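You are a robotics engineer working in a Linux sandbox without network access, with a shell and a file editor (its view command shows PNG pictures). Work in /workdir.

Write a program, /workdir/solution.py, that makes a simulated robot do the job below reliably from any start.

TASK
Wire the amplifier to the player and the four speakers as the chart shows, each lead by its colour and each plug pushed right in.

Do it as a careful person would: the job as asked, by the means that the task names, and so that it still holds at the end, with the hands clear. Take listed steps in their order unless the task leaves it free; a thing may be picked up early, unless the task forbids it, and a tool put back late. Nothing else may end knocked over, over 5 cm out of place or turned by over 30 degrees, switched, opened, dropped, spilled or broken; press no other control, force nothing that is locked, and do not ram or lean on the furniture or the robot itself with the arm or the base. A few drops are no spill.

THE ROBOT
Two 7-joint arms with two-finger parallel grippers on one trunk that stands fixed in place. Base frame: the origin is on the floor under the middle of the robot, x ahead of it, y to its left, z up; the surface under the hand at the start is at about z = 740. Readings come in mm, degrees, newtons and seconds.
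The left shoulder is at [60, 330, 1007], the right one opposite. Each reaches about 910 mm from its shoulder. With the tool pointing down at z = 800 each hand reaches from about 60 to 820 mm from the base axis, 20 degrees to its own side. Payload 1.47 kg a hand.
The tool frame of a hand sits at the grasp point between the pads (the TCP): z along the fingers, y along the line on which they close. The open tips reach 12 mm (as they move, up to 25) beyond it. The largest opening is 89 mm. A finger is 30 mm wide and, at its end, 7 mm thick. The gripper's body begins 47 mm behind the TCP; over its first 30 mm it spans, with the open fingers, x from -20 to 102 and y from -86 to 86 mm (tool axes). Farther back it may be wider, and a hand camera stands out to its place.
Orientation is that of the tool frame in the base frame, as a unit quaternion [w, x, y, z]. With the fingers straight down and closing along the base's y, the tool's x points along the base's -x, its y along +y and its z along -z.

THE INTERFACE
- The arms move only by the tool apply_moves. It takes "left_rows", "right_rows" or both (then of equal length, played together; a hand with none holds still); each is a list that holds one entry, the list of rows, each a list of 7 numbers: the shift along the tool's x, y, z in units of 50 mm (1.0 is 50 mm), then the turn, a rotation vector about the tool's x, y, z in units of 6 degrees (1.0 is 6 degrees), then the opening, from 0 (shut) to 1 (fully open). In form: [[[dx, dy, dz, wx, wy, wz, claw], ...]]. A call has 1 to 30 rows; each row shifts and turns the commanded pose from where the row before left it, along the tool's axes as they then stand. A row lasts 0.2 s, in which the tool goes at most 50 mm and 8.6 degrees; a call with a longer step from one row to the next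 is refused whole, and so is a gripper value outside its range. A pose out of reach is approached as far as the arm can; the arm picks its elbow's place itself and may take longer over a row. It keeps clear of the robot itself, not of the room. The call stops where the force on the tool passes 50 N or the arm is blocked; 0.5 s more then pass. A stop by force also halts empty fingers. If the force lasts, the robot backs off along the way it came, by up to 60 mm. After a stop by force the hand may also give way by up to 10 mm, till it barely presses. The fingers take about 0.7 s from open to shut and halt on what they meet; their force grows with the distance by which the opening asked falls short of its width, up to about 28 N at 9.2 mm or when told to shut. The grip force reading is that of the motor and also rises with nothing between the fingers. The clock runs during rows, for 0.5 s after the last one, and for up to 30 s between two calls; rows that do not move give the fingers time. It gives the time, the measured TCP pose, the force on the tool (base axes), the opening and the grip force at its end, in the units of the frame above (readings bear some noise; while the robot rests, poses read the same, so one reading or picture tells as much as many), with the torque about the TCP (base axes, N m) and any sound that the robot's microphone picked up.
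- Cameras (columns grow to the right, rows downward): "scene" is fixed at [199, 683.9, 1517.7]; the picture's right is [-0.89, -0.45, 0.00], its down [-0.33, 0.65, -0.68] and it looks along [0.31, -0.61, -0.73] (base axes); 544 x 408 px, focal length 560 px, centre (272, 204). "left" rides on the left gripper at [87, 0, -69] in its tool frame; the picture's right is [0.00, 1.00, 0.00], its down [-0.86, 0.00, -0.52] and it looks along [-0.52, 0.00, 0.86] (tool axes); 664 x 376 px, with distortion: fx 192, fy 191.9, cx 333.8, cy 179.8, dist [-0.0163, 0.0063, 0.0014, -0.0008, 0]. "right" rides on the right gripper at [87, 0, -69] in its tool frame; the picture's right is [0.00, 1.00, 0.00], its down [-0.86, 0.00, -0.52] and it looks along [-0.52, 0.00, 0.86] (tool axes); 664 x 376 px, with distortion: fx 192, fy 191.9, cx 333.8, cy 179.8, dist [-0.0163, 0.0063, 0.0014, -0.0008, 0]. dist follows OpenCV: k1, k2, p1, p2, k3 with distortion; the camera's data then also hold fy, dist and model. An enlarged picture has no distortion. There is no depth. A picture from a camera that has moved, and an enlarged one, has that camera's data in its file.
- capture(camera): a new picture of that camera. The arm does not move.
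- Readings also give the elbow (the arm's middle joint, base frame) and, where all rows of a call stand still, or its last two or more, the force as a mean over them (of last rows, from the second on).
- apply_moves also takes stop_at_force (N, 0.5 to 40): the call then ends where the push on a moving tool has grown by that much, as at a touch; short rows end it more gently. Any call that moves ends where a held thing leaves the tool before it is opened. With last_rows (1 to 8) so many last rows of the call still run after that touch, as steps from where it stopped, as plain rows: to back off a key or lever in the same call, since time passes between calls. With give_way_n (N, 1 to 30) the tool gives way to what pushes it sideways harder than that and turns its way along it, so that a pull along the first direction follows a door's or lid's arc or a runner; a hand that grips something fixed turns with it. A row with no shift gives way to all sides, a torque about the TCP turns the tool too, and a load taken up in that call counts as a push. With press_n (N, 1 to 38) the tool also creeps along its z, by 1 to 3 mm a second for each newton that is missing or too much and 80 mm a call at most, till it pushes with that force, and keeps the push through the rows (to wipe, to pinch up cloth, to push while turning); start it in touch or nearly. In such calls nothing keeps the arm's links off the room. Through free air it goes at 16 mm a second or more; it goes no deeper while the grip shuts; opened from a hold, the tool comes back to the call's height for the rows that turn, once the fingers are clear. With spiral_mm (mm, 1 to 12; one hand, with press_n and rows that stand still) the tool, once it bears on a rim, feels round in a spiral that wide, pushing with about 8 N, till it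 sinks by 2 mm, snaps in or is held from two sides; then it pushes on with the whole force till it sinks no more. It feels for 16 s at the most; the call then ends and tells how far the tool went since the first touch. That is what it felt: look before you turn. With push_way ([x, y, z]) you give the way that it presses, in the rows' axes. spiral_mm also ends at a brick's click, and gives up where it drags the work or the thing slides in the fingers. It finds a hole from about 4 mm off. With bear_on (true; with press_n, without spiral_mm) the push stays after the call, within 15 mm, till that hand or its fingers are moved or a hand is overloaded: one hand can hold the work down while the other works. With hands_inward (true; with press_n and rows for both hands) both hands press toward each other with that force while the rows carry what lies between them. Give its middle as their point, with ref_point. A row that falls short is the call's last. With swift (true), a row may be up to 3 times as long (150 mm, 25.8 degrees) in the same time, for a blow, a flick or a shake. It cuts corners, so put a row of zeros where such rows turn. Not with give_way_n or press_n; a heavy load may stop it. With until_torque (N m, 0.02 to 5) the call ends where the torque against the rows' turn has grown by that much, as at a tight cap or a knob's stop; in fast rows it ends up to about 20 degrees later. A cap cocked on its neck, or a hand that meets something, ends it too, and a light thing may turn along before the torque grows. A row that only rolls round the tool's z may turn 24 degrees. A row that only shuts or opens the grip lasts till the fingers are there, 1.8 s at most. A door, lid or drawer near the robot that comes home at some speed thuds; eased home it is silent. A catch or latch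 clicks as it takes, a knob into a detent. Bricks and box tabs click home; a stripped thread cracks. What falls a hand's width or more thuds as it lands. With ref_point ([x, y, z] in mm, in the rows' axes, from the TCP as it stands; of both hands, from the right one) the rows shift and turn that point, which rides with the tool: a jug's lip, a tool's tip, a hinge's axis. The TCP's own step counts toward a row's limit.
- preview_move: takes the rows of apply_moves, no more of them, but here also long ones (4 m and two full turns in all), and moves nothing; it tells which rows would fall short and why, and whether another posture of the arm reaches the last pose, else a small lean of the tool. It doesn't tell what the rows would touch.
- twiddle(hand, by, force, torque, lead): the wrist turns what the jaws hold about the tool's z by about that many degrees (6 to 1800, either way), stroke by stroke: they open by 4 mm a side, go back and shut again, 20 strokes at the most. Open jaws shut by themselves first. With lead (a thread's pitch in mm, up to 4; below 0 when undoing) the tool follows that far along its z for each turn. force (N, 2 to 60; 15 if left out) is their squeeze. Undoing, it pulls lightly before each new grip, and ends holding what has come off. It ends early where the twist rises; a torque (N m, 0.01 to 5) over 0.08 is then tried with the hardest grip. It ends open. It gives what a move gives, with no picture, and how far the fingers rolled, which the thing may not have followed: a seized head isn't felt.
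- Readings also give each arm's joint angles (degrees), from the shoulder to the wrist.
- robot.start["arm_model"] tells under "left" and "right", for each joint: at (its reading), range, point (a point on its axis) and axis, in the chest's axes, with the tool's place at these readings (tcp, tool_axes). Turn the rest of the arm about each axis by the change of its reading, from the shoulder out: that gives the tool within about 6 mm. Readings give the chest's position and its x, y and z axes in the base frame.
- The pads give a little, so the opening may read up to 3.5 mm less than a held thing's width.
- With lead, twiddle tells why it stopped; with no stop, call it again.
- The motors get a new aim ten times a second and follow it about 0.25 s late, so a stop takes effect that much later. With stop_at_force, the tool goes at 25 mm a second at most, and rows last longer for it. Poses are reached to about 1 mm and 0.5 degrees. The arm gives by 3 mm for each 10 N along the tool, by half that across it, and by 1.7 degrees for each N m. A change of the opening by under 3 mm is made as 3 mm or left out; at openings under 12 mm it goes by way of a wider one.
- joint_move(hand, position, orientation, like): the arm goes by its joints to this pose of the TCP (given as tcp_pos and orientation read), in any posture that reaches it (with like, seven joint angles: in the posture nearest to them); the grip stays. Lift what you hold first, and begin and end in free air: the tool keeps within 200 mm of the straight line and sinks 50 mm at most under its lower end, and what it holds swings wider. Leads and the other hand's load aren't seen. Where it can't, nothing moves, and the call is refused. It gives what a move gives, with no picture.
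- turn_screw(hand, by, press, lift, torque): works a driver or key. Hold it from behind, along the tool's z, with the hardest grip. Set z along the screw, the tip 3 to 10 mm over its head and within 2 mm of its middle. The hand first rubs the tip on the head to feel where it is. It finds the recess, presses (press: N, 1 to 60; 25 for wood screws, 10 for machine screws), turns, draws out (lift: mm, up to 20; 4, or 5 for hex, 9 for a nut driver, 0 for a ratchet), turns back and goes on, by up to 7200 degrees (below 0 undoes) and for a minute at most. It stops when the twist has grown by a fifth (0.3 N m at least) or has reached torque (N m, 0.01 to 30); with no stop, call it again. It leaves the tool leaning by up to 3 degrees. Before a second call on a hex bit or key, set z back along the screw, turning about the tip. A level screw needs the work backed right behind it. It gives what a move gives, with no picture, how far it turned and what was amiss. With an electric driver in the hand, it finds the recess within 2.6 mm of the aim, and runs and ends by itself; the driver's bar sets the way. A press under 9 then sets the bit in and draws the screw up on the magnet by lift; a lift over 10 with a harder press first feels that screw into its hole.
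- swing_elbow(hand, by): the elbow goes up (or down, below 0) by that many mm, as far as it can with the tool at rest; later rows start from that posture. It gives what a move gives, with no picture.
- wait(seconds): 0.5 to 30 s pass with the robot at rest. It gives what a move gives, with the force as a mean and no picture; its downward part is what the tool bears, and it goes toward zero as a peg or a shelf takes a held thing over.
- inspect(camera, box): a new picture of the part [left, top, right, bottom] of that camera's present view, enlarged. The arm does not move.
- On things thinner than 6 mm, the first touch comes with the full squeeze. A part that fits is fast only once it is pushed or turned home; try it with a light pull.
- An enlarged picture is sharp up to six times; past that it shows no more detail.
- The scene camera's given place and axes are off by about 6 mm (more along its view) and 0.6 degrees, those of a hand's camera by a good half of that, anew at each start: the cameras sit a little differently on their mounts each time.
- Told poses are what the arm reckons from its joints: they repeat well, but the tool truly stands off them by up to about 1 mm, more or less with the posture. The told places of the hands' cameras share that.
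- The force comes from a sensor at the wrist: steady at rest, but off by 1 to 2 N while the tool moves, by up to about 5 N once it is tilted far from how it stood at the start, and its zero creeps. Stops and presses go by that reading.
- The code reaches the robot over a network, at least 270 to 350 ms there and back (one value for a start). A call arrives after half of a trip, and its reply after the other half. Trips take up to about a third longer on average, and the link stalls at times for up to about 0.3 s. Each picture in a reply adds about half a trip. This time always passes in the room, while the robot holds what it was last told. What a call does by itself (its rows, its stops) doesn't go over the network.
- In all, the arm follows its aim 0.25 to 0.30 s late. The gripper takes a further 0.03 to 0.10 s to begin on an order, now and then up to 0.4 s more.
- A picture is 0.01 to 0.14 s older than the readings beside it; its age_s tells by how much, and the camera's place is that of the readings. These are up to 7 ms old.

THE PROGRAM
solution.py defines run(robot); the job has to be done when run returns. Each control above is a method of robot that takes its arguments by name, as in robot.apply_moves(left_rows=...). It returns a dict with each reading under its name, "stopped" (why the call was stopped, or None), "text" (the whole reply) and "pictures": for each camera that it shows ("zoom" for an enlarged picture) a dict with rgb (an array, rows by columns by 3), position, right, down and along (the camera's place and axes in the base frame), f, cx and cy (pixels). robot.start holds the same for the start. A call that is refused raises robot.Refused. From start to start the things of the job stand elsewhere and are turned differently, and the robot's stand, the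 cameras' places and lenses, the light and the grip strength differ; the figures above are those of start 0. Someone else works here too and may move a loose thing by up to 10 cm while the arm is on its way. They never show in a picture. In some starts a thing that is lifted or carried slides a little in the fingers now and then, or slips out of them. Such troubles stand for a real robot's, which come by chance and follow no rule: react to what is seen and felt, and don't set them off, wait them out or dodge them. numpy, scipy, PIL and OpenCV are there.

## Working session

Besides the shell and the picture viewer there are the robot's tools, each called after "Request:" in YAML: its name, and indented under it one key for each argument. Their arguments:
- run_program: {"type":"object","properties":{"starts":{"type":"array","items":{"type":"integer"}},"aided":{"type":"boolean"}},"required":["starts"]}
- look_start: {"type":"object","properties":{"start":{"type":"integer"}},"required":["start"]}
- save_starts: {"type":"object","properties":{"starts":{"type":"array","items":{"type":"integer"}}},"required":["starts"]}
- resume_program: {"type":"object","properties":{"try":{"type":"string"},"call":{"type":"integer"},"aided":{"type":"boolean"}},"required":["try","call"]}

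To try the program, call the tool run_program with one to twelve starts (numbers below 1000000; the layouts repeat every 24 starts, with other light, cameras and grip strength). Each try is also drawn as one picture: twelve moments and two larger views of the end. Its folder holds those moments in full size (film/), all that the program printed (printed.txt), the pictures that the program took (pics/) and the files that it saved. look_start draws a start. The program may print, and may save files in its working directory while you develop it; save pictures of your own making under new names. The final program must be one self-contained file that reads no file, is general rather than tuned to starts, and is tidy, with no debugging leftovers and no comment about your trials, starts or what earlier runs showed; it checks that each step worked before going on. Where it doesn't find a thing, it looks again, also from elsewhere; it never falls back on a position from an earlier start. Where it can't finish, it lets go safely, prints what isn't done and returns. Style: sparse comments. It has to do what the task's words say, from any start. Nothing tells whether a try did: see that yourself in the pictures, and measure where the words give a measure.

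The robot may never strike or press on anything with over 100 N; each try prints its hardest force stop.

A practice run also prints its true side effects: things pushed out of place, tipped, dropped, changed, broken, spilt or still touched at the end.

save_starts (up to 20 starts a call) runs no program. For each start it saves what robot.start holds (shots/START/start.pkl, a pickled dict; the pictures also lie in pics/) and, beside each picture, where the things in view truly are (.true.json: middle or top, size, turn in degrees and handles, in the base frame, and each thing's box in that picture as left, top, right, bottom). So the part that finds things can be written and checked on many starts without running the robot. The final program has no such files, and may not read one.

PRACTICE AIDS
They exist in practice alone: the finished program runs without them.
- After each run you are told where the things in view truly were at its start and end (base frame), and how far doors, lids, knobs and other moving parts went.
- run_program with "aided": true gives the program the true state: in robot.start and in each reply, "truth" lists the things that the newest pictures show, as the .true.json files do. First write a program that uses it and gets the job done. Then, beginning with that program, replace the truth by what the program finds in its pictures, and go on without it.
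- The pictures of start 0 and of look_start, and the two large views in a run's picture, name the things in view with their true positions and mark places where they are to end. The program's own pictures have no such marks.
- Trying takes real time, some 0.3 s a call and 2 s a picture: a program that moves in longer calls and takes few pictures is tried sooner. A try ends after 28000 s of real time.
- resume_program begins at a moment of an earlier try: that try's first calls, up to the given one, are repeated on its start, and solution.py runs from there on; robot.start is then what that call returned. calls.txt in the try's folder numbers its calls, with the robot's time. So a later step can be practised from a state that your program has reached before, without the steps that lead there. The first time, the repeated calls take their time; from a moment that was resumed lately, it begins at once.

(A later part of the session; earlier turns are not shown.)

```bash
cd /workdir; python3 -c "
import cv2, numpy as np, json
for k in range(2):
  ims=[]
  for s in range(12+6*k,12+6*k+6):
    im=cv2.imread(f'shots/{s}/pics/000_scene.png'); cv2.putText(im,str(s),(5,30),0,1,(0,0,255),2); ims.append(im)
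  cv2.imwrite(f'tmp/m{k}.png',np.vstack([np.hstack(ims[:3]),np.hstack(ims[3:])]))
names=set()
import pickle
for s in range(24):
  for c in ['scene','left','right']:
    for t in json.load(open(f'shots/{s}/pics/000_{c}.true.json'))['things']: names.add(t['name'])
  d=pickle.load(open(f'shots/{s}/start.pkl','rb'))
  t=json.load(open(f'shots/{s}/pics/000_left.true.json'))['things']
  print(s,d['left_tcp_pos'],d['right_tcp_pos'],d['chest position'],d['pictures']['scene']['position'],d['pictures']['left']['f'],d['pictures']['left']['rgb'].shape,[x['foot_top_z'] for x in t if 'foot_top_z' in x][:1], d['left_joint angles'],d['right_joint angles'])
print(names)
"
```

```text
0 [391.3, 247.3, 1082.5] [387.8, -55.7, 1055.6] [0.1, -0.1, 1006.8] [ 199.   683.9 1517.7] 192.0 (376, 664, 3) [[740.0, 752.0]] [76.4, -41.2, -42.3, 121.7, -26.4, 91.1, -138.5] [35.7, -10.3, 3.9, 113.4, 0.7, 76.7, -140.7]
1 [376.2, 269.7, 1088.9] [451.9, -101.9, 1042.2] [0.0, -0.1, 1007.1] [  83.9  834.7 1151.8] 192.0 (376, 664, 3) [[739.0, 753.0]] [66.9, -41.9, -37.0, 123.4, -23.6, 91.9, -143.2] [29.3, -5.1, 0.9, 110.2, 0.0, 74.9, -149.9]
2 [381.8, 261.5, 1061.5] [377.7, -102.4, 1101.0] [0.1, -0.1, 1007.1] [  69.   880.3 1091.5] 192.0 (376, 664, 3) [[740.0, 752.0]] [67.2, -41.0, -38.8, 127.3, -24.3, 87.2, -142.6] [52.9, -17.3, -14.4, 111.9, -4.2, 84.8, -140.4]
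3 [335.5, 201.7, 1117.2] [374.6, -113.7, 1068.8] [0.0, -0.0, 1007.0] [ -16.7  823.9 1135.7] 192.0 (376, 664, 3) [[740.0, 752.0]] [74.9, -41.3, -31.0, 120.8, -20.0, 95.7, -131.5] [55.7, -19.8, -17.6, 119.1, -6.0, 80.1, -139.8]
4 [422.9, 278.9, 1027.2] [440.3, -142.6, 1053.4] [-0.2, 0.0, 1007.0] [  -9.1  816.1 1080.9] 192.0 (376, 664, 3) [[740.0, 752.0]] [56.2, -29.4, -39.2, 127.7, -18.5, 76.6, -154.7] [83.4, -17.8, -49.6, 114.0, -13.7, 78.2, -141.9]
5 [379.2, 316.2, 1108.7] [493.1, -62.6, 1028.8] [0.1, 0.1, 1007.2] [  64.7 -601.  1338.4] 192.0 (376, 664, 3) [[740.0, 752.0]] [62.7, -43.2, -37.7, 119.8, -24.8, 96.1, -149.5] [10.1, 6.3, 22.9, 99.8, -2.5, 74.3, -146.6]
6 [437.3, 269.3, 1029.0] [436.2, -155.3, 1068.0] [0.0, 0.0, 1007.2] [-283.6 -360.6 1165.6] 192.0 (376, 664, 3) [[740.0, 752.0]] [72.2, -32.8, -50.3, 124.4, -25.1, 79.0, -148.1] [85.8, -21.8, -50.6, 113.0, -16.9, 81.6, -140.1]
7 [386.8, 253.9, 1055.4] [458.2, -63.5, 1015.2] [-0.2, 0.0, 1007.0] [ 183.2  786.2 1399.9] 192.0 (376, 664, 3) [[740.0, 752.0]] [80.9, -47.6, -45.6, 126.6, -32.0, 90.7, -134.0] [28.5, 0.3, 5.3, 108.6, -0.1, 71.1, -146.2]
8 [335.2, 202.5, 1117.0] [450.0, -109.1, 1017.9] [-0.1, -0.1, 1007.0] [ 148.   768.3 1421.9] 192.0 (376, 664, 3) [[740.0, 752.0]] [68.0, -39.0, -27.4, 121.2, -16.9, 94.3, -135.2] [30.0, -5.6, -0.5, 114.7, -0.1, 71.0, -150.4]
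9 [367.9, 281.0, 1117.1] [462.5, 12.1, 1061.3] [-0.1, -0.0, 1007.0] [ 163.5  780.1 1470.2] 192.0 (376, 664, 3) [[740.0, 752.0]] [70.7, -45.0, -36.9, 119.2, -25.4, 98.5, -141.3] [30.3, 10.0, 11.3, 89.4, -2.0, 80.8, -138.2]
10 [393.4, 244.1, 1103.9] [386.5, -62.0, 1075.6] [-0.1, -0.2, 1007.0] [ 185.8  799.1 1398.9] 192.0 (376, 664, 3) [[740.0, 752.0]] [84.1, -43.6, -44.4, 116.9, -29.1, 96.4, -134.7] [37.7, -10.9, 1.5, 110.8, 0.3, 80.2, -140.9]
11 [468.5, 413.5, 1040.3] [463.0, -4.3, 1035.1] [0.1, -0.1, 1007.0] [-121.5  606.9 1381.5] 192.0 (376, 664, 3) [[740.0, 753.0]] [-22.8, -12.2, 10.2, 117.6, 2.2, 74.5, 166.5] [26.1, 7.8, 13.9, 96.6, -1.9, 75.8, -139.6]
12 [409.6, 524.5, 1022.0] [458.9, 62.0, 1037.0] [0.1, -0.1, 1007.0] [-149.8 -301.4 1339.8] 192.0 (376, 664, 3) [[740.0, 752.0]] [-55.1, -16.5, 23.1, 123.4, 6.7, 71.9, 145.1] [40.9, 16.3, 4.3, 84.8, -1.3, 78.9, -134.6]
13 [387.5, 316.9, 1063.7] [388.8, -51.2, 1107.1] [0.0, 0.1, 1007.0] [ 143.5  906.6 1213.5] 192.0 (376, 664, 3) [[740.0, 752.0]] [45.0, -36.0, -31.0, 127.8, -17.7, 84.5, -159.3] [36.5, -8.7, 3.4, 103.3, 0.5, 85.4, -140.1]
14 [414.2, 263.0, 1043.9] [376.9, -107.8, 1107.1] [-0.0, 0.1, 1007.0] [  57.8  826.8 1174.3] 192.0 (376, 664, 3) [[738.0, 753.0]] [56.8, -30.1, -36.4, 126.2, -17.7, 79.3, -152.3] [56.5, -18.2, -17.5, 111.4, -5.5, 86.0, -139.9]
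15 [470.1, 322.9, 1045.3] [526.0, -82.8, 1017.0] [0.2, -0.2, 1006.9] [  61.3  862.  1148.3] 192.0 (376, 664, 3) [[740.0, 752.0]] [67.9, -26.5, -54.8, 117.1, -21.9, 79.9, -159.8] [3.5, 10.7, 27.0, 96.9, -5.0, 73.6, -148.5]
16 [392.4, 246.1, 1117.2] [383.9, -77.8, 1055.7] [-0.1, -0.0, 1007.1] [ 151.2 -588.4 1359.4] 192.0 (376, 664, 3) [[740.0, 752.0]] [60.0, -31.8, -32.1, 115.9, -16.3, 91.6, -148.5] [43.6, -13.4, -5.0, 116.4, -1.2, 77.0, -141.0]
17 [386.8, 254.7, 1116.7] [452.9, -96.7, 1007.3] [0.0, -0.1, 1006.9] [  62.8  651.9 1457. ] 192.0 (376, 664, 3) [[740.0, 752.0]] [44.7, -29.6, -22.6, 117.4, -10.9, 90.4, -155.2] [30.5, -3.7, 0.2, 114.4, 0.0, 69.3, -149.2]
18 [400.1, 284.0, 1059.0] [449.1, -112.1, 1052.8] [-0.0, 0.3, 1007.1] [ 165.7  733.5 1421.5] 192.0 (376, 664, 3) [[740.0, 752.0]] [66.6, -39.8, -42.2, 125.6, -25.5, 86.6, -146.5] [34.1, -6.6, -4.6, 110.1, -0.5, 76.5, -150.3]
19 [433.0, 312.4, 1014.1] [492.2, -57.0, 1037.5] [0.0, 0.1, 1007.2] [ 158.3  861.6 1191.8] 192.0 (376, 664, 3) [[740.0, 752.0]] [-54.7, -31.9, 46.9, 128.2, 23.4, 76.0, 161.5] [11.0, 6.7, 22.7, 97.8, -2.7, 76.0, -145.8]
20 [395.4, 241.5, 1060.5] [380.5, -92.7, 1093.0] [-0.0, -0.0, 1006.9] [ -92.8  813.8 1108.7] 192.0 (376, 664, 3) [[740.0, 752.0]] [81.9, -44.3, -46.3, 124.3, -30.2, 89.6, -134.5] [46.3, -15.5, -8.3, 112.1, -2.2, 83.2, -141.4]
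21 [430.5, 316.7, 1028.8] [389.3, -39.4, 1067.4] [0.1, 0.2, 1007.0] [-126.9  819.1 1074.9] 192.0 (376, 664, 3) [[740.0, 752.0]] [51.1, -28.8, -39.9, 126.9, -18.5, 76.5, -160.8] [37.5, -7.8, 3.6, 109.0, 0.6, 78.8, -139.1]
22 [390.6, 248.2, 1046.4] [443.6, -134.4, 1026.9] [0.1, 0.0, 1007.1] [ 247.9  755.1 1346.7] 192.0 (376, 664, 3) [[740.0, 752.0]] [80.8, -46.2, -46.4, 127.4, -31.7, 88.6, -134.3] [59.3, -10.8, -29.7, 117.0, -5.6, 72.4, -148.2]
23 [335.4, 202.8, 1116.7] [442.4, -136.8, 1055.0] [-0.2, 0.1, 1007.0] [ 135.7  793.2 1227.9] 192.0 (376, 664, 3) [[740.0, 752.0]] [67.9, -38.9, -27.3, 121.2, -16.9, 94.4, -135.3] [60.3, -11.6, -30.2, 113.1, -5.9, 77.1, -148.0]
{'white audio lead', 'red audio lead', 'blue jack plug', 'yellow audio lead', 'purple audio lead', 'white jack plug', 'blue audio lead', 'green audio lead', 'red jack plug', 'green jack plug', 'yellow jack plug'}
```

View /workdir/tmp/m0.png

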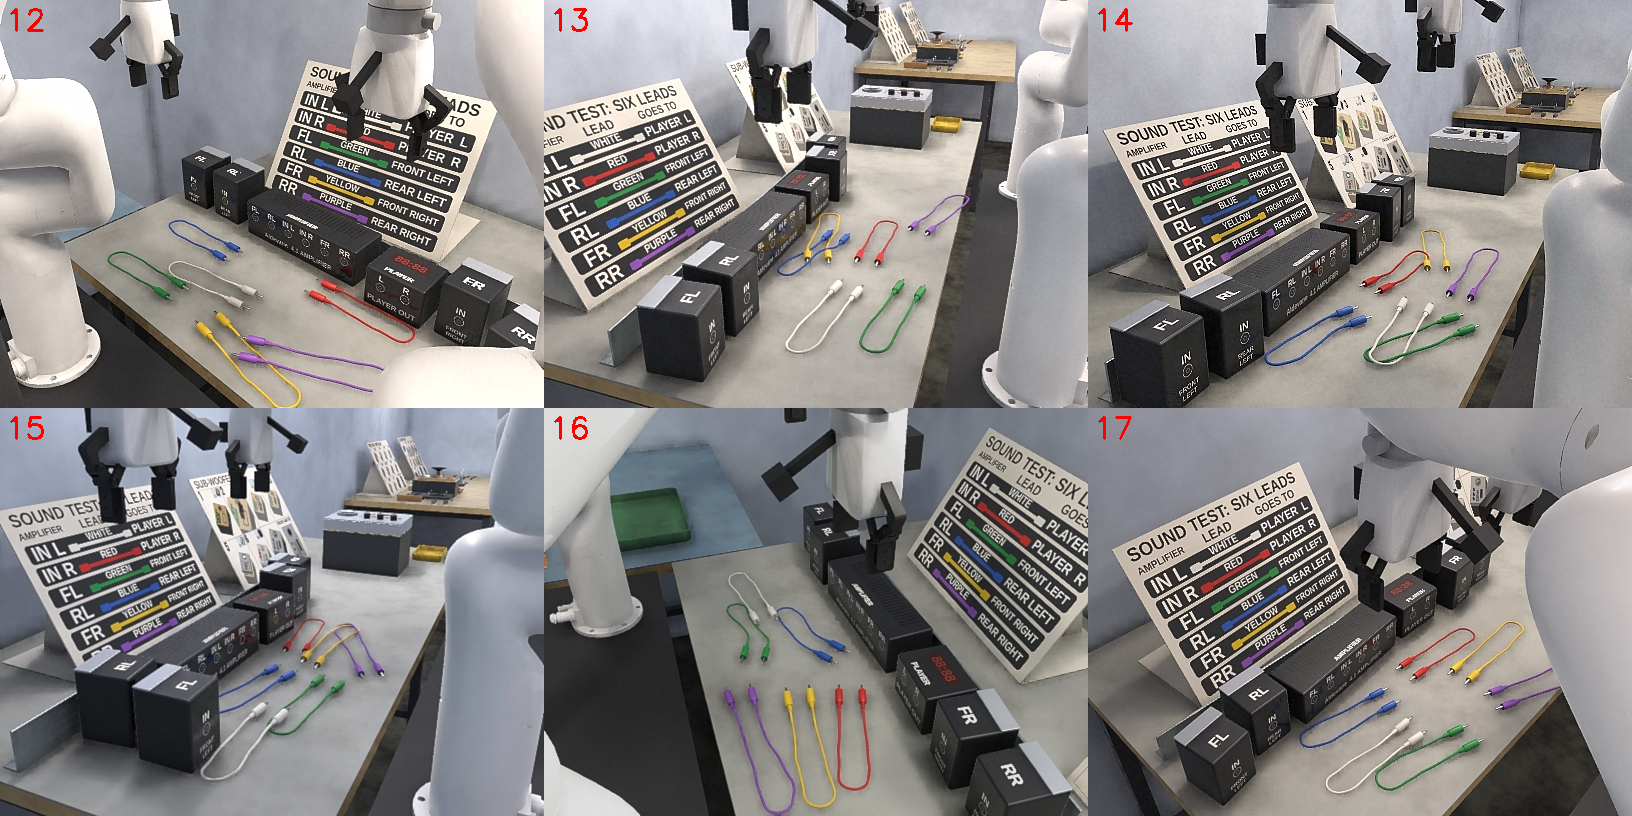

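View /workdir/tmp/m1.png

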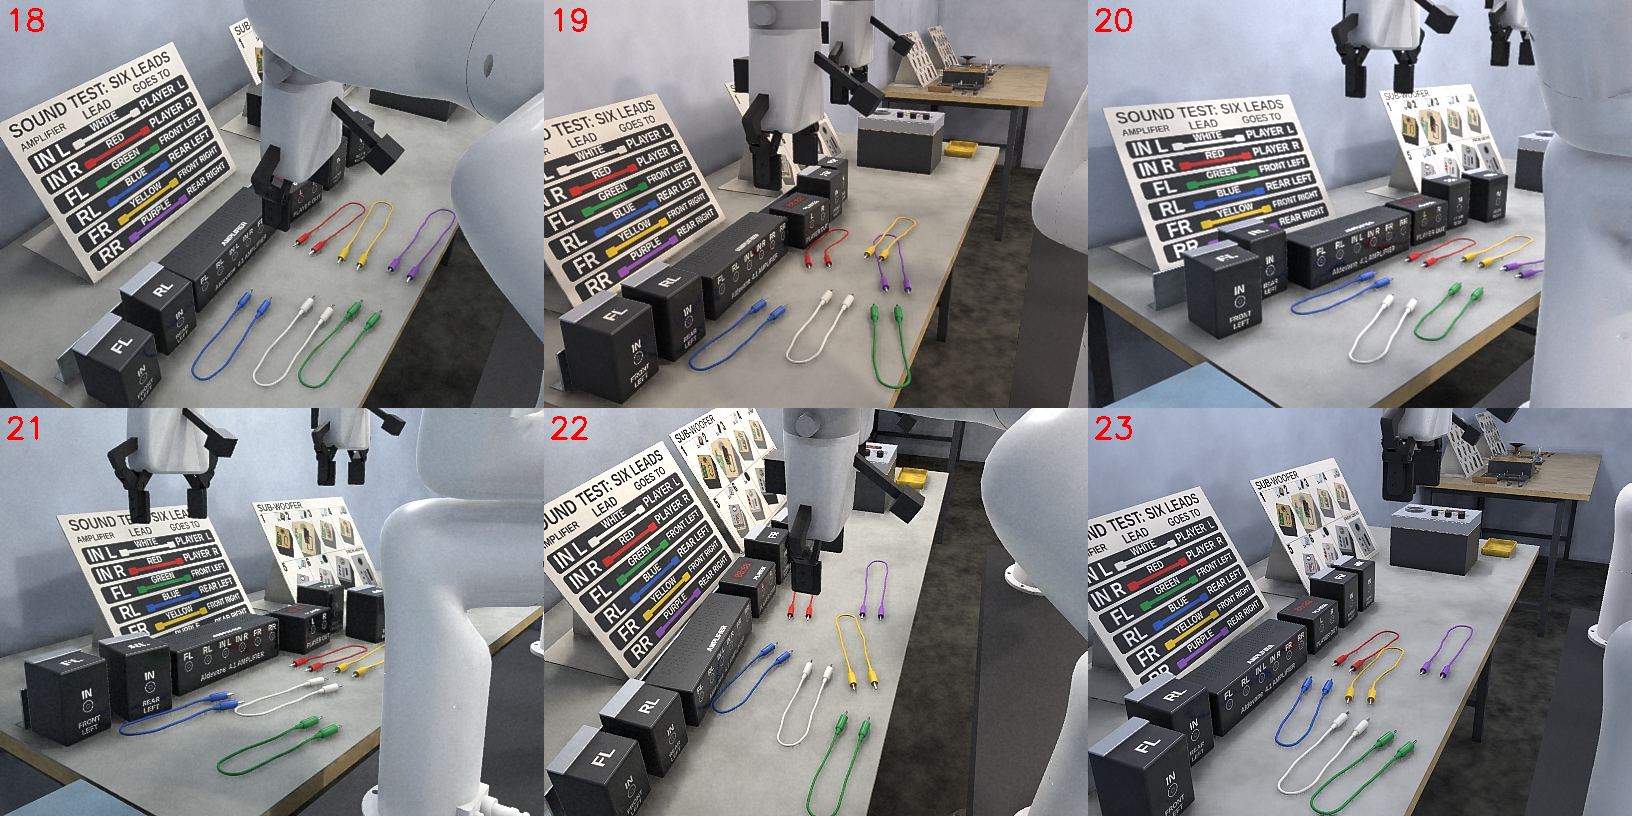

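```bash
cd /workdir; cat > tmp/ortho.py <<'E'
import cv2, numpy as np, pickle
def proj(p,P):
    d=P-p['position']; z=d@p['along']; x=d@p['right']/z; y=d@p['down']/z
    if 'dist' in p:
        k1,k2,p1,p2,k3=p['dist']; r=x*x+y*y; g=1+k1*r+k2*r*r+k3*r**3
        x,y=x*g+2*p1*x*y+p2*(r+2*x*x), y*g+p1*(r+2*y*y)+2*p2*x*y
    return np.stack([p['f']*x+p['cx'],p.get('fy',p['f'])*y+p['cy']],-1),z
def ortho(p,z,x0,x1,y0,y1,s):
    xs=np.arange(x1,x0,-s); ys=np.arange(y1,y0,-s)
    P=np.stack(np.broadcast_arrays(xs[:,None],ys[None,:],z),-1).astype(float)
    uv,d=proj(p,P); uv[d<=0]=-9
    return cv2.remap(p['rgb'],uv[...,0].astype('f4')-.5,uv[...,1].astype('f4')-.5,cv2.INTER_CUBIC)
if __name__=='__main__':
  for k in range(2):
    ims=[]
    for s in range(12*k,12*k+12):
        d=pickle.load(open(f'shots/{s}/start.pkl','rb'))
        a=ortho(d['pictures']['left'],742,150,700,-400,650,2); b=ortho(d['pictures']['right'],742,150,700,-400,650,2)
        ym=(d['left_tcp_pos'][1]+d['right_tcp_pos'][1])/2; c=int((650-ym)/2)
        im=np.hstack([a[:,:c],b[:,c:]])[...,::-1].copy()
        for x in range(200,700,100): cv2.line(im,(0,(700-x)//2),(10,(700-x)//2),(0,0,255)); cv2.putText(im,str(x),(10,(700-x)//2),0,.35,(0,0,255))
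        for y in range(-300,650,100): cv2.putText(im,str(y),((650-y)//2-8,270),0,.35,(0,0,255))
        cv2.putText(im,str(s),(45,30),0,1,(0,0,255),2); ims.append(im)
    cv2.imwrite(f'tmp/m{k}.png',np.vstack([np.hstack(ims[i:i+3]) for i in range(0,12,3)]))
E
python3 tmp/ortho.py
```

```text
(no output)
```

View /workdir/tmp/m0.png

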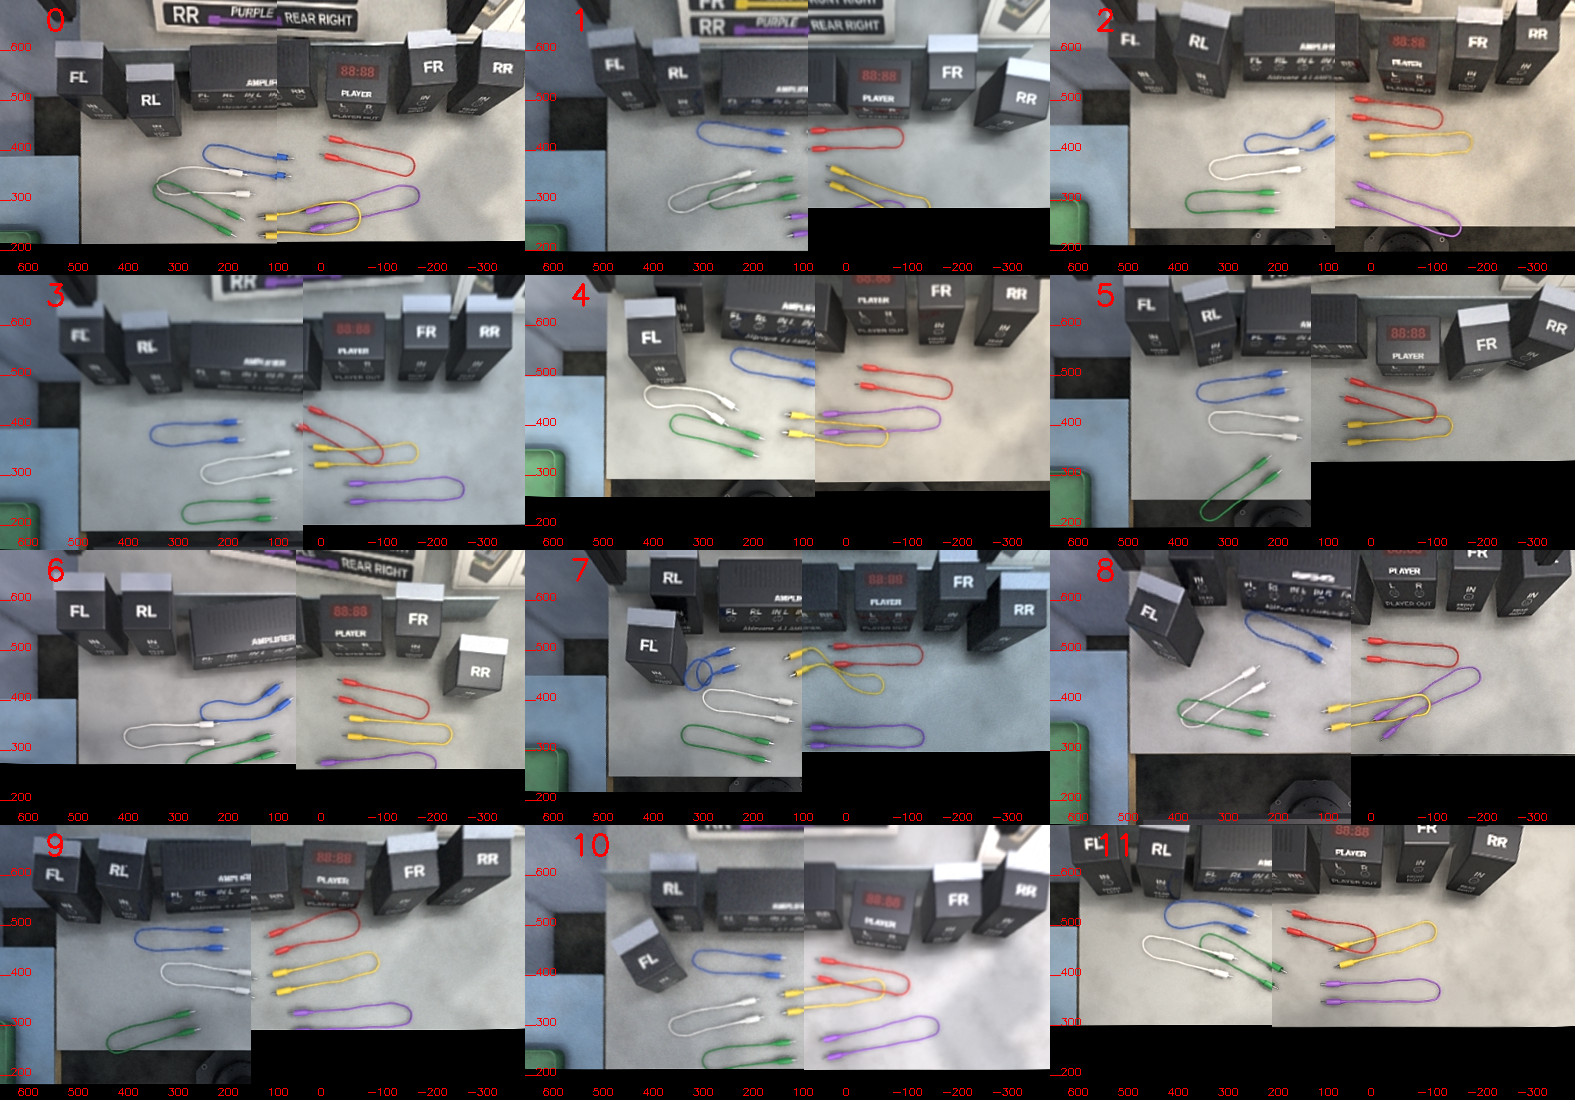

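View /workdir/tmp/m1.png

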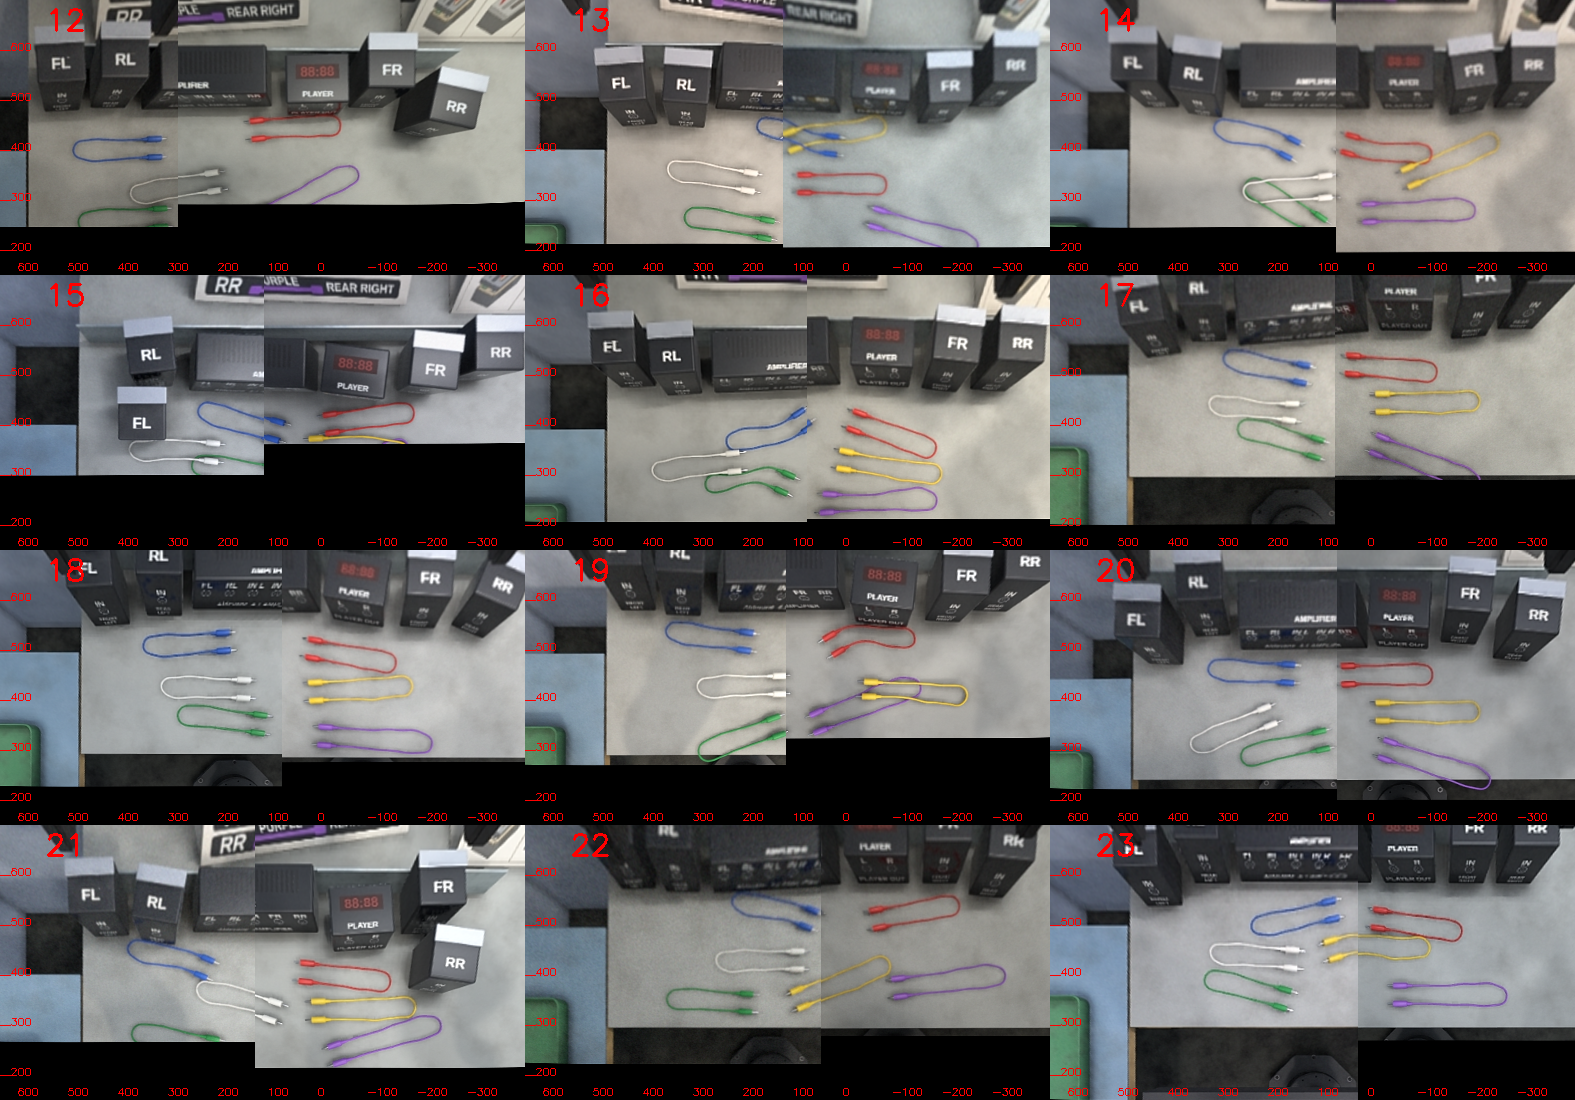

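```bash
cd /workdir; cat > solution.py <<'E'
import numpy as np, time, os, pickle
from scipy.spatial.transform import Rotation as Rot

def rot(q): return Rot.from_quat([q[1],q[2],q[3],q[0]]).as_matrix()
DOWN=np.diag([-1.,1,-1])
def ori(yaw=0,pitch=0):
    return Rot.from_euler('z',yaw,degrees=True).as_matrix()@Rot.from_euler('y',-pitch,degrees=True).as_matrix()@DOWN

class B:
    def __init__(s,robot): s.r=robot; s.st=dict(robot.start); s.claw={'left':1.,'right':1.}
    def pose(s,h): return np.array(s.st[h+'_tcp_pos']),rot(s.st[h+'_orientation'])
    def call(s,name,**k):
        t=time.time(); r=getattr(s.r,name)(**k); s.st.update({a:b for a,b in r.items() if a!='pictures'})
        print(name,{a:b for a,b in k.items() if 'rows' not in a},'real %.1f'%(time.time()-t),list(r.get('pictures',{})))
        return r
    def go(s,h,p,R=None,claw=None,step=40,**k):
        p0,R0=s.pose(h); R=R0 if R is None else R; p=np.array(p,float)
        if claw is not None: s.claw[h]=claw
        w=Rot.from_matrix(R0.T@R).as_rotvec()
        n=int(max(1,np.ceil(np.linalg.norm(p-p0)/step),np.ceil(np.degrees(np.linalg.norm(w))/8)))
        rows=[]; Rc=R0
        for i in range(n):
            rows.append([*(Rc.T@(p-p0)/n/50),*(np.degrees(w)/n/6),s.claw[h]]); Rc=Rc@Rot.from_rotvec(w/n).as_matrix()
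        r=s.call('apply_moves',**{h+'_rows':[[list(map(float,x)) for x in rows]]},**k)
        print(' ->',np.round(p,1),r[h+'_tcp_pos'],r['stopped'],r[h+'_ft_force'],r[h+'_grip_width'],r['time_s'],r[h+'_joint angles'])
        return r

def run(robot):
    b=B(robot)
    print(os.getcwd(),os.listdir('.'))
    r=b.go('right',[400,-300,1000],ori()); print(r['text'])
    r=b.go('left',[400,130,900],ori(0,15))
    r=b.call('capture',camera='left'); print(r['text'])
    r=b.call('inspect',camera='left',box=[166,60,498,248]); print(r['text']); print({k:(v.shape if k=='rgb' else v) for k,v in r['pictures']['zoom'].items()})
    r=b.call('inspect',camera='left',box=[0,0,664,376]); print({k:(v.shape if k=='rgb' else v) for k,v in r['pictures']['zoom'].items()})
    r=b.go('left',[420,130,830],ori(0,20))
    b.call('capture',camera='left')
    r=b.call('inspect',camera='left',box=[232,100,432,300]); print({k:(v.shape if k=='rgb' else v) for k,v in r['pictures']['zoom'].items()})
    r=b.call('inspect',camera='left',box=[282,130,382,200]); print({k:(v.shape if k=='rgb' else v) for k,v in r['pictures']['zoom'].items()})
    r=b.go('left',[400,130,900],ori())
    r=b.go('left',[387,84,800],ori(-99),claw=.35)
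    b.call('capture',camera='left')
    r=b.call('inspect',camera='left',box=[232,60,432,260])
    r=b.go('left',[387,88,749],ori(-99))
    b.call('capture',camera='left')
    r=b.call('inspect',camera='left',box=[272,180,392,300])
    r=b.go('left',[387,88,749],ori(-99),claw=0); print(r['text'])
    r=b.call('inspect',camera='left',box=[272,180,392,300])
    r=b.go('left',[387,88,790],ori(-99))
    r=b.go('left',[400,200,790],ori(0)); print(r['text'])
    b.call('capture',camera='left')
    r=b.call('inspect',camera='left',box=[272,180,392,300])
    b.call('capture',camera='scene')
E
```

```text
(no output)
```

Request:
run_program:
  starts: [0]
  aided: true

```text
start 0: the program ran to its end; ended at 24 s after 23 calls; force stops 0; side effects: none; picture: runs/003_start0/film.png
truly, at the start (base frame, mm): white audio lead middle [344.0, 271.0, 743.0]; white jack plug middle [361.0, 181.0, 746.0], turned 170.0 degrees; white jack plug middle [320.0, 167.0, 746.0], turned -2.0 degrees; red audio lead middle [380.0, -115.0, 743.0]; red jack plug middle [420.0, -23.0, 746.0], turned -14.0 degrees; red jack plug middle [385.0, -15.0, 746.0], turned 167.0 degrees; green audio lead middle [307.0, 281.0, 744.0]; green jack plug middle [279.0, 187.0, 746.0], turned 154.0 degrees; green jack plug middle [247.0, 203.0, 746.0], turned 152.0 degrees; blue audio lead middle [388.0, 181.0, 743.0]; blue jack plug middle [387.0, 84.0, 746.0], turned 171.0 degrees; blue jack plug middle [351.0, 89.0, 746.0], turned -9.0 degrees; yellow audio lead middle [261.0, 5.0, 744.0]; yellow jack plug middle [273.0, 114.0, 746.0], turned -177.0 degrees; yellow jack plug middle [237.0, 114.0, 746.0], turned -1.0 degrees; purple audio lead middle [292.0, -102.0, 742.0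]
truly, at the end (base frame, mm): white audio lead middle [344.0, 271.0, 743.0]; white jack plug middle [361.0, 181.0, 746.0], turned 170.0 degrees; white jack plug middle [320.0, 167.0, 746.0], turned -2.0 degrees; red audio lead middle [380.0, -115.0, 743.0]; red jack plug middle [420.0, -23.0, 746.0], turned -14.0 degrees; red jack plug middle [385.0, -15.0, 746.0], turned 167.0 degrees; green audio lead middle [307.0, 281.0, 744.0]; green jack plug middle [279.0, 187.0, 746.0], turned 154.0 degrees; green jack plug middle [247.0, 203.0, 746.0], turned 152.0 degrees; blue audio lead middle [388.0, 181.0, 743.0]; blue jack plug middle [387.0, 84.0, 746.0], turned 171.0 degrees; blue jack plug middle [351.0, 89.0, 746.0], turned -9.0 degrees; yellow audio lead middle [261.0, 5.0, 744.0]; yellow jack plug middle [273.0, 114.0, 746.0], turned -177.0 degrees; yellow jack plug middle [237.0, 114.0, 746.0], turned -1.0 degrees; purple audio lead middle [292.0, -102.0, 742.0]
ft'} real 1.1 ['left']
inspect {'camera': 'left', 'box': [272, 180, 392, 300]} real 0.9 ['zoom']
apply_moves {} real 1.2 []
 -> [387.  88. 749.] [389.0, 91.4, 815.5] None [0.2, -0.2, -0.1] 0.0 18.2 [135.9, -100.5, -77.5, 133.9, -88.8, 106.1, -175.5]
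time_s: 18.2
left_tcp_pos: [389.0, 91.4, 815.5]
left_orientation: [-0.001, 0.672, 0.74, -0.002]
left_ft_force: [0.2, -0.2, -0.1]
left_ft_torque: [0.03, 0.03, 0.01]
left_grip_width: 0.0
left_grasp_force: 23.2
left_joint angles: [135.9, -100.5, -77.5, 133.9, -88.8, 106.1, -175.5]
left_elbow: [304.0, 495.0, 964.9]
left hand out of reach, approached as far as the arm can: row 1 (row 1: joint 7 at its end (1 is at the shoulder); short by 33.0 mm and 7.0 degrees)
right_tcp_pos: [399.1, -300.8, 1000.0]
right_orientation: [0.001, -0.001, 1.0, 0.0]
right_ft_force: [-0.2, -0.2, 0.0]
right_ft_torque: [0.02, -0.03, 0.01]
right_grip_width: 88.8
right_grasp_force: 0.1
right_joint angles: [23.9, -27.8, -16.0, 136.7, -7.8, 70.2, -167.8]
right_elbow: [-18.0, -380.0, 1290.0]
left joints allow a turn about the tool's z of: [0.0, -350.0]
chest position: [0.1, -0.1, 1006.8]
chest axes: [[1.0, 0.0, 0.0], [0.0, 1.0, 0.0], [0.0, 0.0, 1.0]]
inspect {'camera': 'left', 'box': [272, 180, 392, 300]} real 0.8 ['zoom']
apply_moves {} real 0.9 []
 -> [387.  88. 790.] [389.0, 91.4, 815.5] None [0.1, -0.1, 0.2] 0.0 19.7 [135.9, -100.5, -77.5, 133.9, -88.8, 106.1, -175.5]
apply_moves {} real 2.3 []
 -> [400. 200. 790.] [400.0, 200.1, 789.8] None [-0.1, -0.2, 0.0] 0.0 22.8 [112.0, -94.9, -83.7, 143.3, -88.1, 97.6, -104.7]
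time_s: 22.8
left_tcp_pos: [400.0, 200.1, 789.8]
left_orientation: [0.002, -0.002, 1.0, 0.0]
left_ft_force: [-0.1, -0.2, 0.0]
left_ft_torque: [0.02, -0.01, 0.0]
left_grip_width: 0.0
left_grasp_force: 22.9
left_joint angles: [112.0, -94.9, -83.7, 143.3, -88.1, 97.6, -104.7]
left_elbow: [217.9, 582.0, 987.9]
right_tcp_pos: [399.2, -300.8, 1000.0]
right_orientation: [0.001, -0.001, 1.0, 0.0]
right_ft_force: [-0.2, -0.2, 0.0]
right_ft_torque: [0.03, -0.03, 0.0]
right_grip_width: 88.8
right_grasp_force: 0.0
right_joint angles: [23.9, -27.8, -16.0, 136.7, -7.8, 70.2, -167.8]
right_elbow: [-18.0, -380.0, 1290.0]
left joints allow a turn about the tool's z of: [70.0, -280.0]
chest position: [0.1, -0.1, 1006.8]
chest axes: [[1.0, 0.0, 0.0], [0.0, 1.0, 0.0], [0.0, 0.0, 1.0]]
capture {'camera': 'left'} real 1.1 ['left']
inspect {'camera': 'left', 'box': [272, 180, 392, 300]} real 0.9 ['zoom']
capture {'camera': 'scene'} real 0.8 ['scene']
```

```bash
cd /workdir; ls -R runs | head -70; grep -v "^right_\|^chest\|^left_" runs/003_start0/printed.txt | head -60; cat runs/003_start0/calls.txt | cut -c1-200
```

```text
runs:
003_start0

runs/003_start0:
calls.txt
film
film.png
pics
printed.txt
solution.py

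runs/003_start0/film:
00_0s.png
01_5s.png
02_5s.png
03_10s.png
04_10s.png
05_16s.png
06_16s.png
07_23s.png
08_23s.png
09_24s.png
10_24s.png
11_24s.png

runs/003_start0/pics:
000_left.json
000_left.png
000_right.json
000_right.png
000_scene.json
000_scene.png
003_left.json
003_left.png
004_zoom.json
004_zoom.png
006_zoom.json
006_zoom.png
008_left.json
008_left.png
009_zoom.json
009_zoom.png
010_zoom.json
010_zoom.png
014_left.json
014_left.png
015_zoom.json
015_zoom.png
018_left.json
018_left.png
019_zoom.json
019_zoom.png
021_zoom.json
021_zoom.png
025_left.json
025_left.png
026_zoom.json
026_zoom.png
027_scene.json
027_scene.png
/workdir/runs/003_start0 ['.link', 'solution.py', 'printed.txt', 'pics']
apply_moves {} real 1.4 []
 -> [ 400. -300. 1000.] [399.9, -300.8, 999.8] None [0.2, 0.1, -0.2] 88.8 2.2 [23.9, -27.7, -16.2, 136.6, -7.7, 70.1, -168.0]
time_s: 2.2
right joints allow a turn about the tool's z of: [360.0, -70.0]
apply_moves {} real 1.2 []
 -> [400. 130. 900.] [400.0, 130.0, 900.3] None [-0.1, 0.7, -0.4] 88.8 4.2 [80.5, -23.9, -46.6, 148.1, -39.7, 42.7, -116.9]
capture {'camera': 'left'} real 0.8 ['left']
taken
inspect {'camera': 'left', 'box': [166, 60, 498, 248]} real 0.7 ['zoom']
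1.98 times; it has an f, cx and cy of its own
{'position': array([297.5, 129.5, 943.8]), 'right': array([-0.0015,  1.    , -0.0038]), 'down': array([0.6914, 0.0037, 0.7224]), 'along': array([ 0.7224, -0.0016, -0.6914]), 'f': 379.3, 'cx': 334.7, 'cy': 240.8, 'age_s': 0.037, 'rgb': (377, 664, 3)}
inspect {'camera': 'left', 'box': [0, 0, 664, 376]} real 0.6 ['zoom']
{'position': array([297.6, 129.5, 943.8]), 'right': array([-0.0014,  1.    , -0.0038]), 'down': array([0.6913, 0.0037, 0.7225]), 'along': array([ 0.7225, -0.0016, -0.6913]), 'f': 190.4, 'cx': 332.3, 'cy': 180.7, 'age_s': 0.028, 'rgb': (377, 664, 3)}
apply_moves {} real 0.9 []
 -> [420. 130. 830.] [420.2, 130.2, 830.1] None [0.4, 0.6, -0.3] 88.8 7.0 [80.0, -5.6, -52.0, 151.5, -44.6, 19.4, -111.8]
capture {'camera': 'left'} real 0.9 ['left']
inspect {'camera': 'left', 'box': [232, 100, 432, 300]} real 0.8 ['zoom']
{'position': array([314. , 129.4, 864.5]), 'right': array([ 0.0016,  1.    , -0.0012]), 'down': array([ 0.63  , -0.    ,  0.7766]), 'along': array([ 0.7766, -0.002 , -0.63  ]), 'f': 359.0, 'cx': 335.0, 'cy': 150.6, 'age_s': 0.036, 'rgb': (377, 664, 3)}
inspect {'camera': 'left', 'box': [282, 130, 382, 200]} real 0.7 ['zoom']
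{'position': array([314.1, 129.3, 864.6]), 'right': array([ 0.0016,  1.    , -0.0014]), 'down': array([6.299e-01, 1.000e-04, 7.767e-01]), 'along': array([ 0.7767, -0.0021, -0.6299]), 'f': 1029.6, 'cx': 341.4, 'cy': 268.0, 'age_s': 0.037, 'rgb': (377, 664, 3)}
apply_moves {} real 1.1 []
 -> [400. 130. 900.] [399.4, 129.8, 899.3] None [0.2, -0.5, -0.9] 88.8 10.1 [90.1, -17.6, -57.7, 138.4, -18.9, 52.5, -134.7]
apply_moves {} real 2.5 []
 -> [387.  84. 800.] [389.1, 91.1, 815.1] None [0.2, 0.0, -0.1] 31.6 13.5 [135.9, -100.7, -77.5, 134.0, -88.9, 106.1, -175.6]
capture {'camera': 'left'} real 0.9 ['left']
inspect {'camera': 'left', 'box': [232, 60, 432, 260]} real 0.8 ['zoom']
apply_moves {} real 0.8 []
 -> [387.  88. 749.] [389.0, 91.4, 815.5] None [0.3, -0.1, 0.1] 31.6 15.5 [135.9, -100.5, -77.5, 134.0, -88.8, 106.1, -175.5]
capture {'camera': 'left'} real 1.1 ['left']
inspect {'camera': 'left', 'box': [272, 180, 392, 300]} real 0.9 ['zoom']
apply_moves {} real 1.2 []
 -> [387.  88. 749.] [389.0, 91.4, 815.5] None [0.2, -0.2, -0.1] 0.0 18.2 [135.9, -100.5, -77.5, 133.9, -88.8, 106.1, -175.5]
time_s: 18.2
left hand out of reach, approached as far as the arm can: row 1 (row 1: joint 7 at its end (1 is at the shoulder); short by 33.0 mm and 7.0 degrees)
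left joints allow a turn about the tool's z of: [0.0, -350.0]
inspect {'camera': 'left', 'box': [272, 180, 392, 300]} real 0.8 ['zoom']
apply_moves {} real 0.9 []
 -> [387.  88. 790.] [389.0, 91.4, 815.5] None [0.1, -0.1, 0.2] 0.0 19.7 [135.9, -100.5, -77.5, 133.9, -88.8, 106.1, -175.5]
apply_moves {} real 2.3 []
 -> [400. 200. 790.] [400.0, 200.1, 789.8] None [-0.1, -0.2, 0.0] 0.0 22.8 [112.0, -94.9, -83.7, 143.3, -88.1, 97.6, -104.7]
time_s: 22.8
left joints allow a turn about the tool's z of: [70.0, -280.0]
capture {'camera': 'left'} real 1.1 ['left']
inspect {'camera': 'left', 'box': [272, 180, 392, 300]} real 0.9 ['zoom']
capture {'camera': 'scene'} real 0.8 ['scene']
1 2.2 s apply_moves
2 4.2 s apply_moves
3 4.6 s capture
4 5.1 s inspect
5 5.5 s inspect
6 7.0 s apply_moves
7 7.3 s capture
8 7.8 s inspect
9 8.3 s inspect
10 10.1 s apply_moves
11 13.5 s apply_moves
12 13.8 s capture
13 14.3 s inspect
14 15.5 s apply_moves
15 15.9 s capture
16 16.4 s inspect
17 18.2 s apply_moves
18 18.5 s inspect
19 19.7 s apply_moves
20 22.8 s apply_moves
21 23.1 s capture
22 23.6 s inspect
23 24.1 s capture
```

View /workdir/runs/003_start0/film.png

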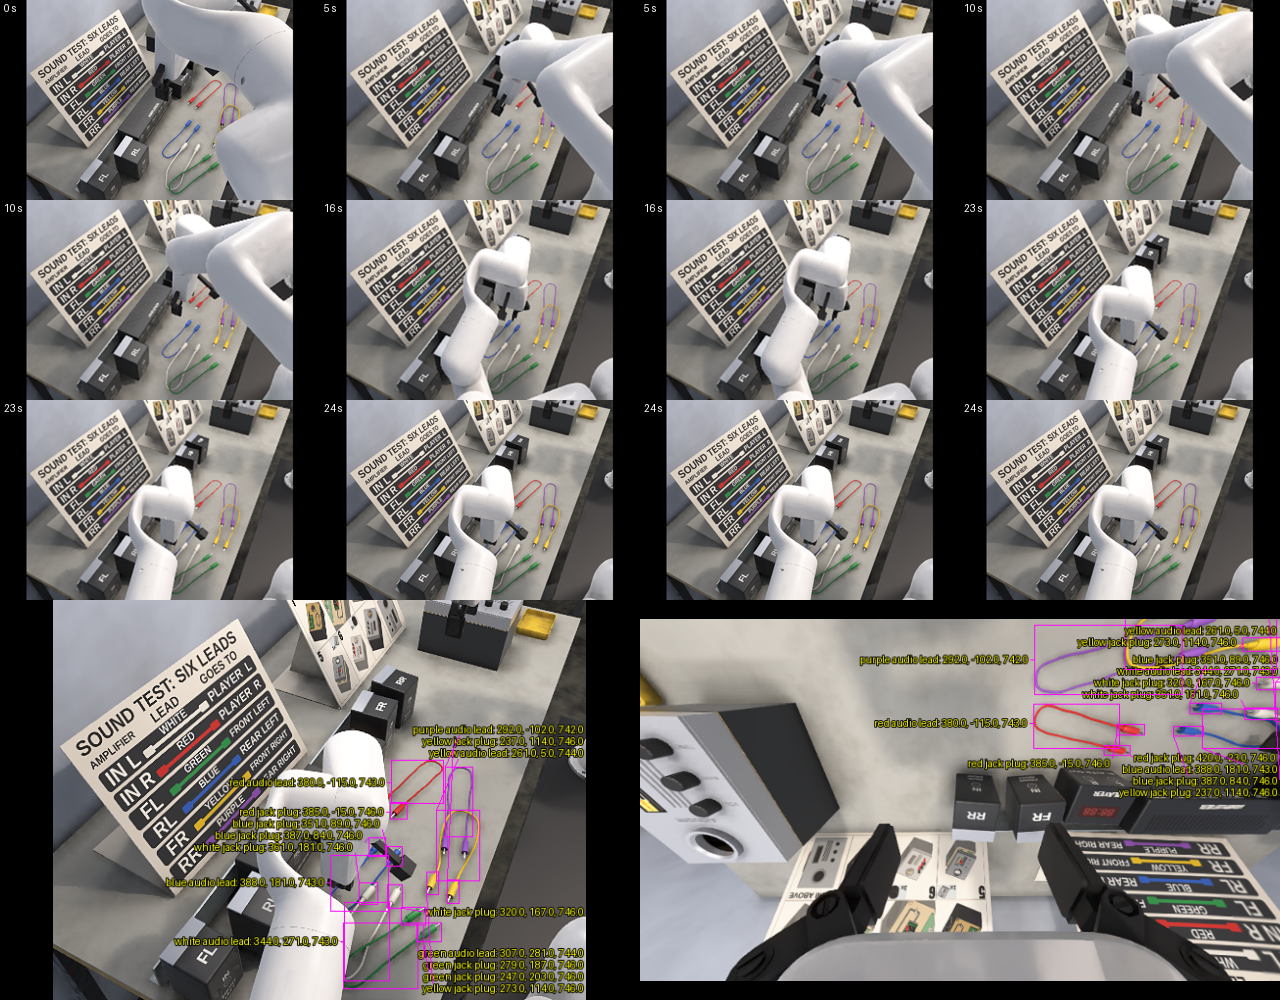

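```bash
cd /workdir; cat > tmp/mont.py <<'E'
import sys, cv2, numpy as np
out=sys.argv[1]; cols=int(sys.argv[2]); fs=sys.argv[3:]
ims=[]
for f in fs:
    im=cv2.imread(f)
    if im is None: print('missing',f); continue
    if 'scene' not in f and 'film' not in f and 'dbg' not in f: im=im[::-1,::-1].copy()
    cv2.putText(im,f.split('/')[-1][:-4],(3,14),0,.5,(0,255,255),1); ims.append(im)
H=max(i.shape[0] for i in ims); W=max(i.shape[1] for i in ims)
ims=[cv2.copyMakeBorder(i,0,H-i.shape[0],0,W-i.shape[1],0) for i in ims]
while len(ims)%cols: ims.append(np.zeros_like(ims[0]))
cv2.imwrite(out,np.vstack([np.hstack(ims[i:i+cols]) for i in range(0,len(ims),cols)]))
E
cd runs/003_start0/pics; python3 /workdir/tmp/mont.py /workdir/tmp/m0.png 2 003_left.png 004_zoom.png 008_left.png 010_zoom.png 014_left.png 015_zoom.png 025_left.png 026_zoom.png
```

```text
(no output)
```

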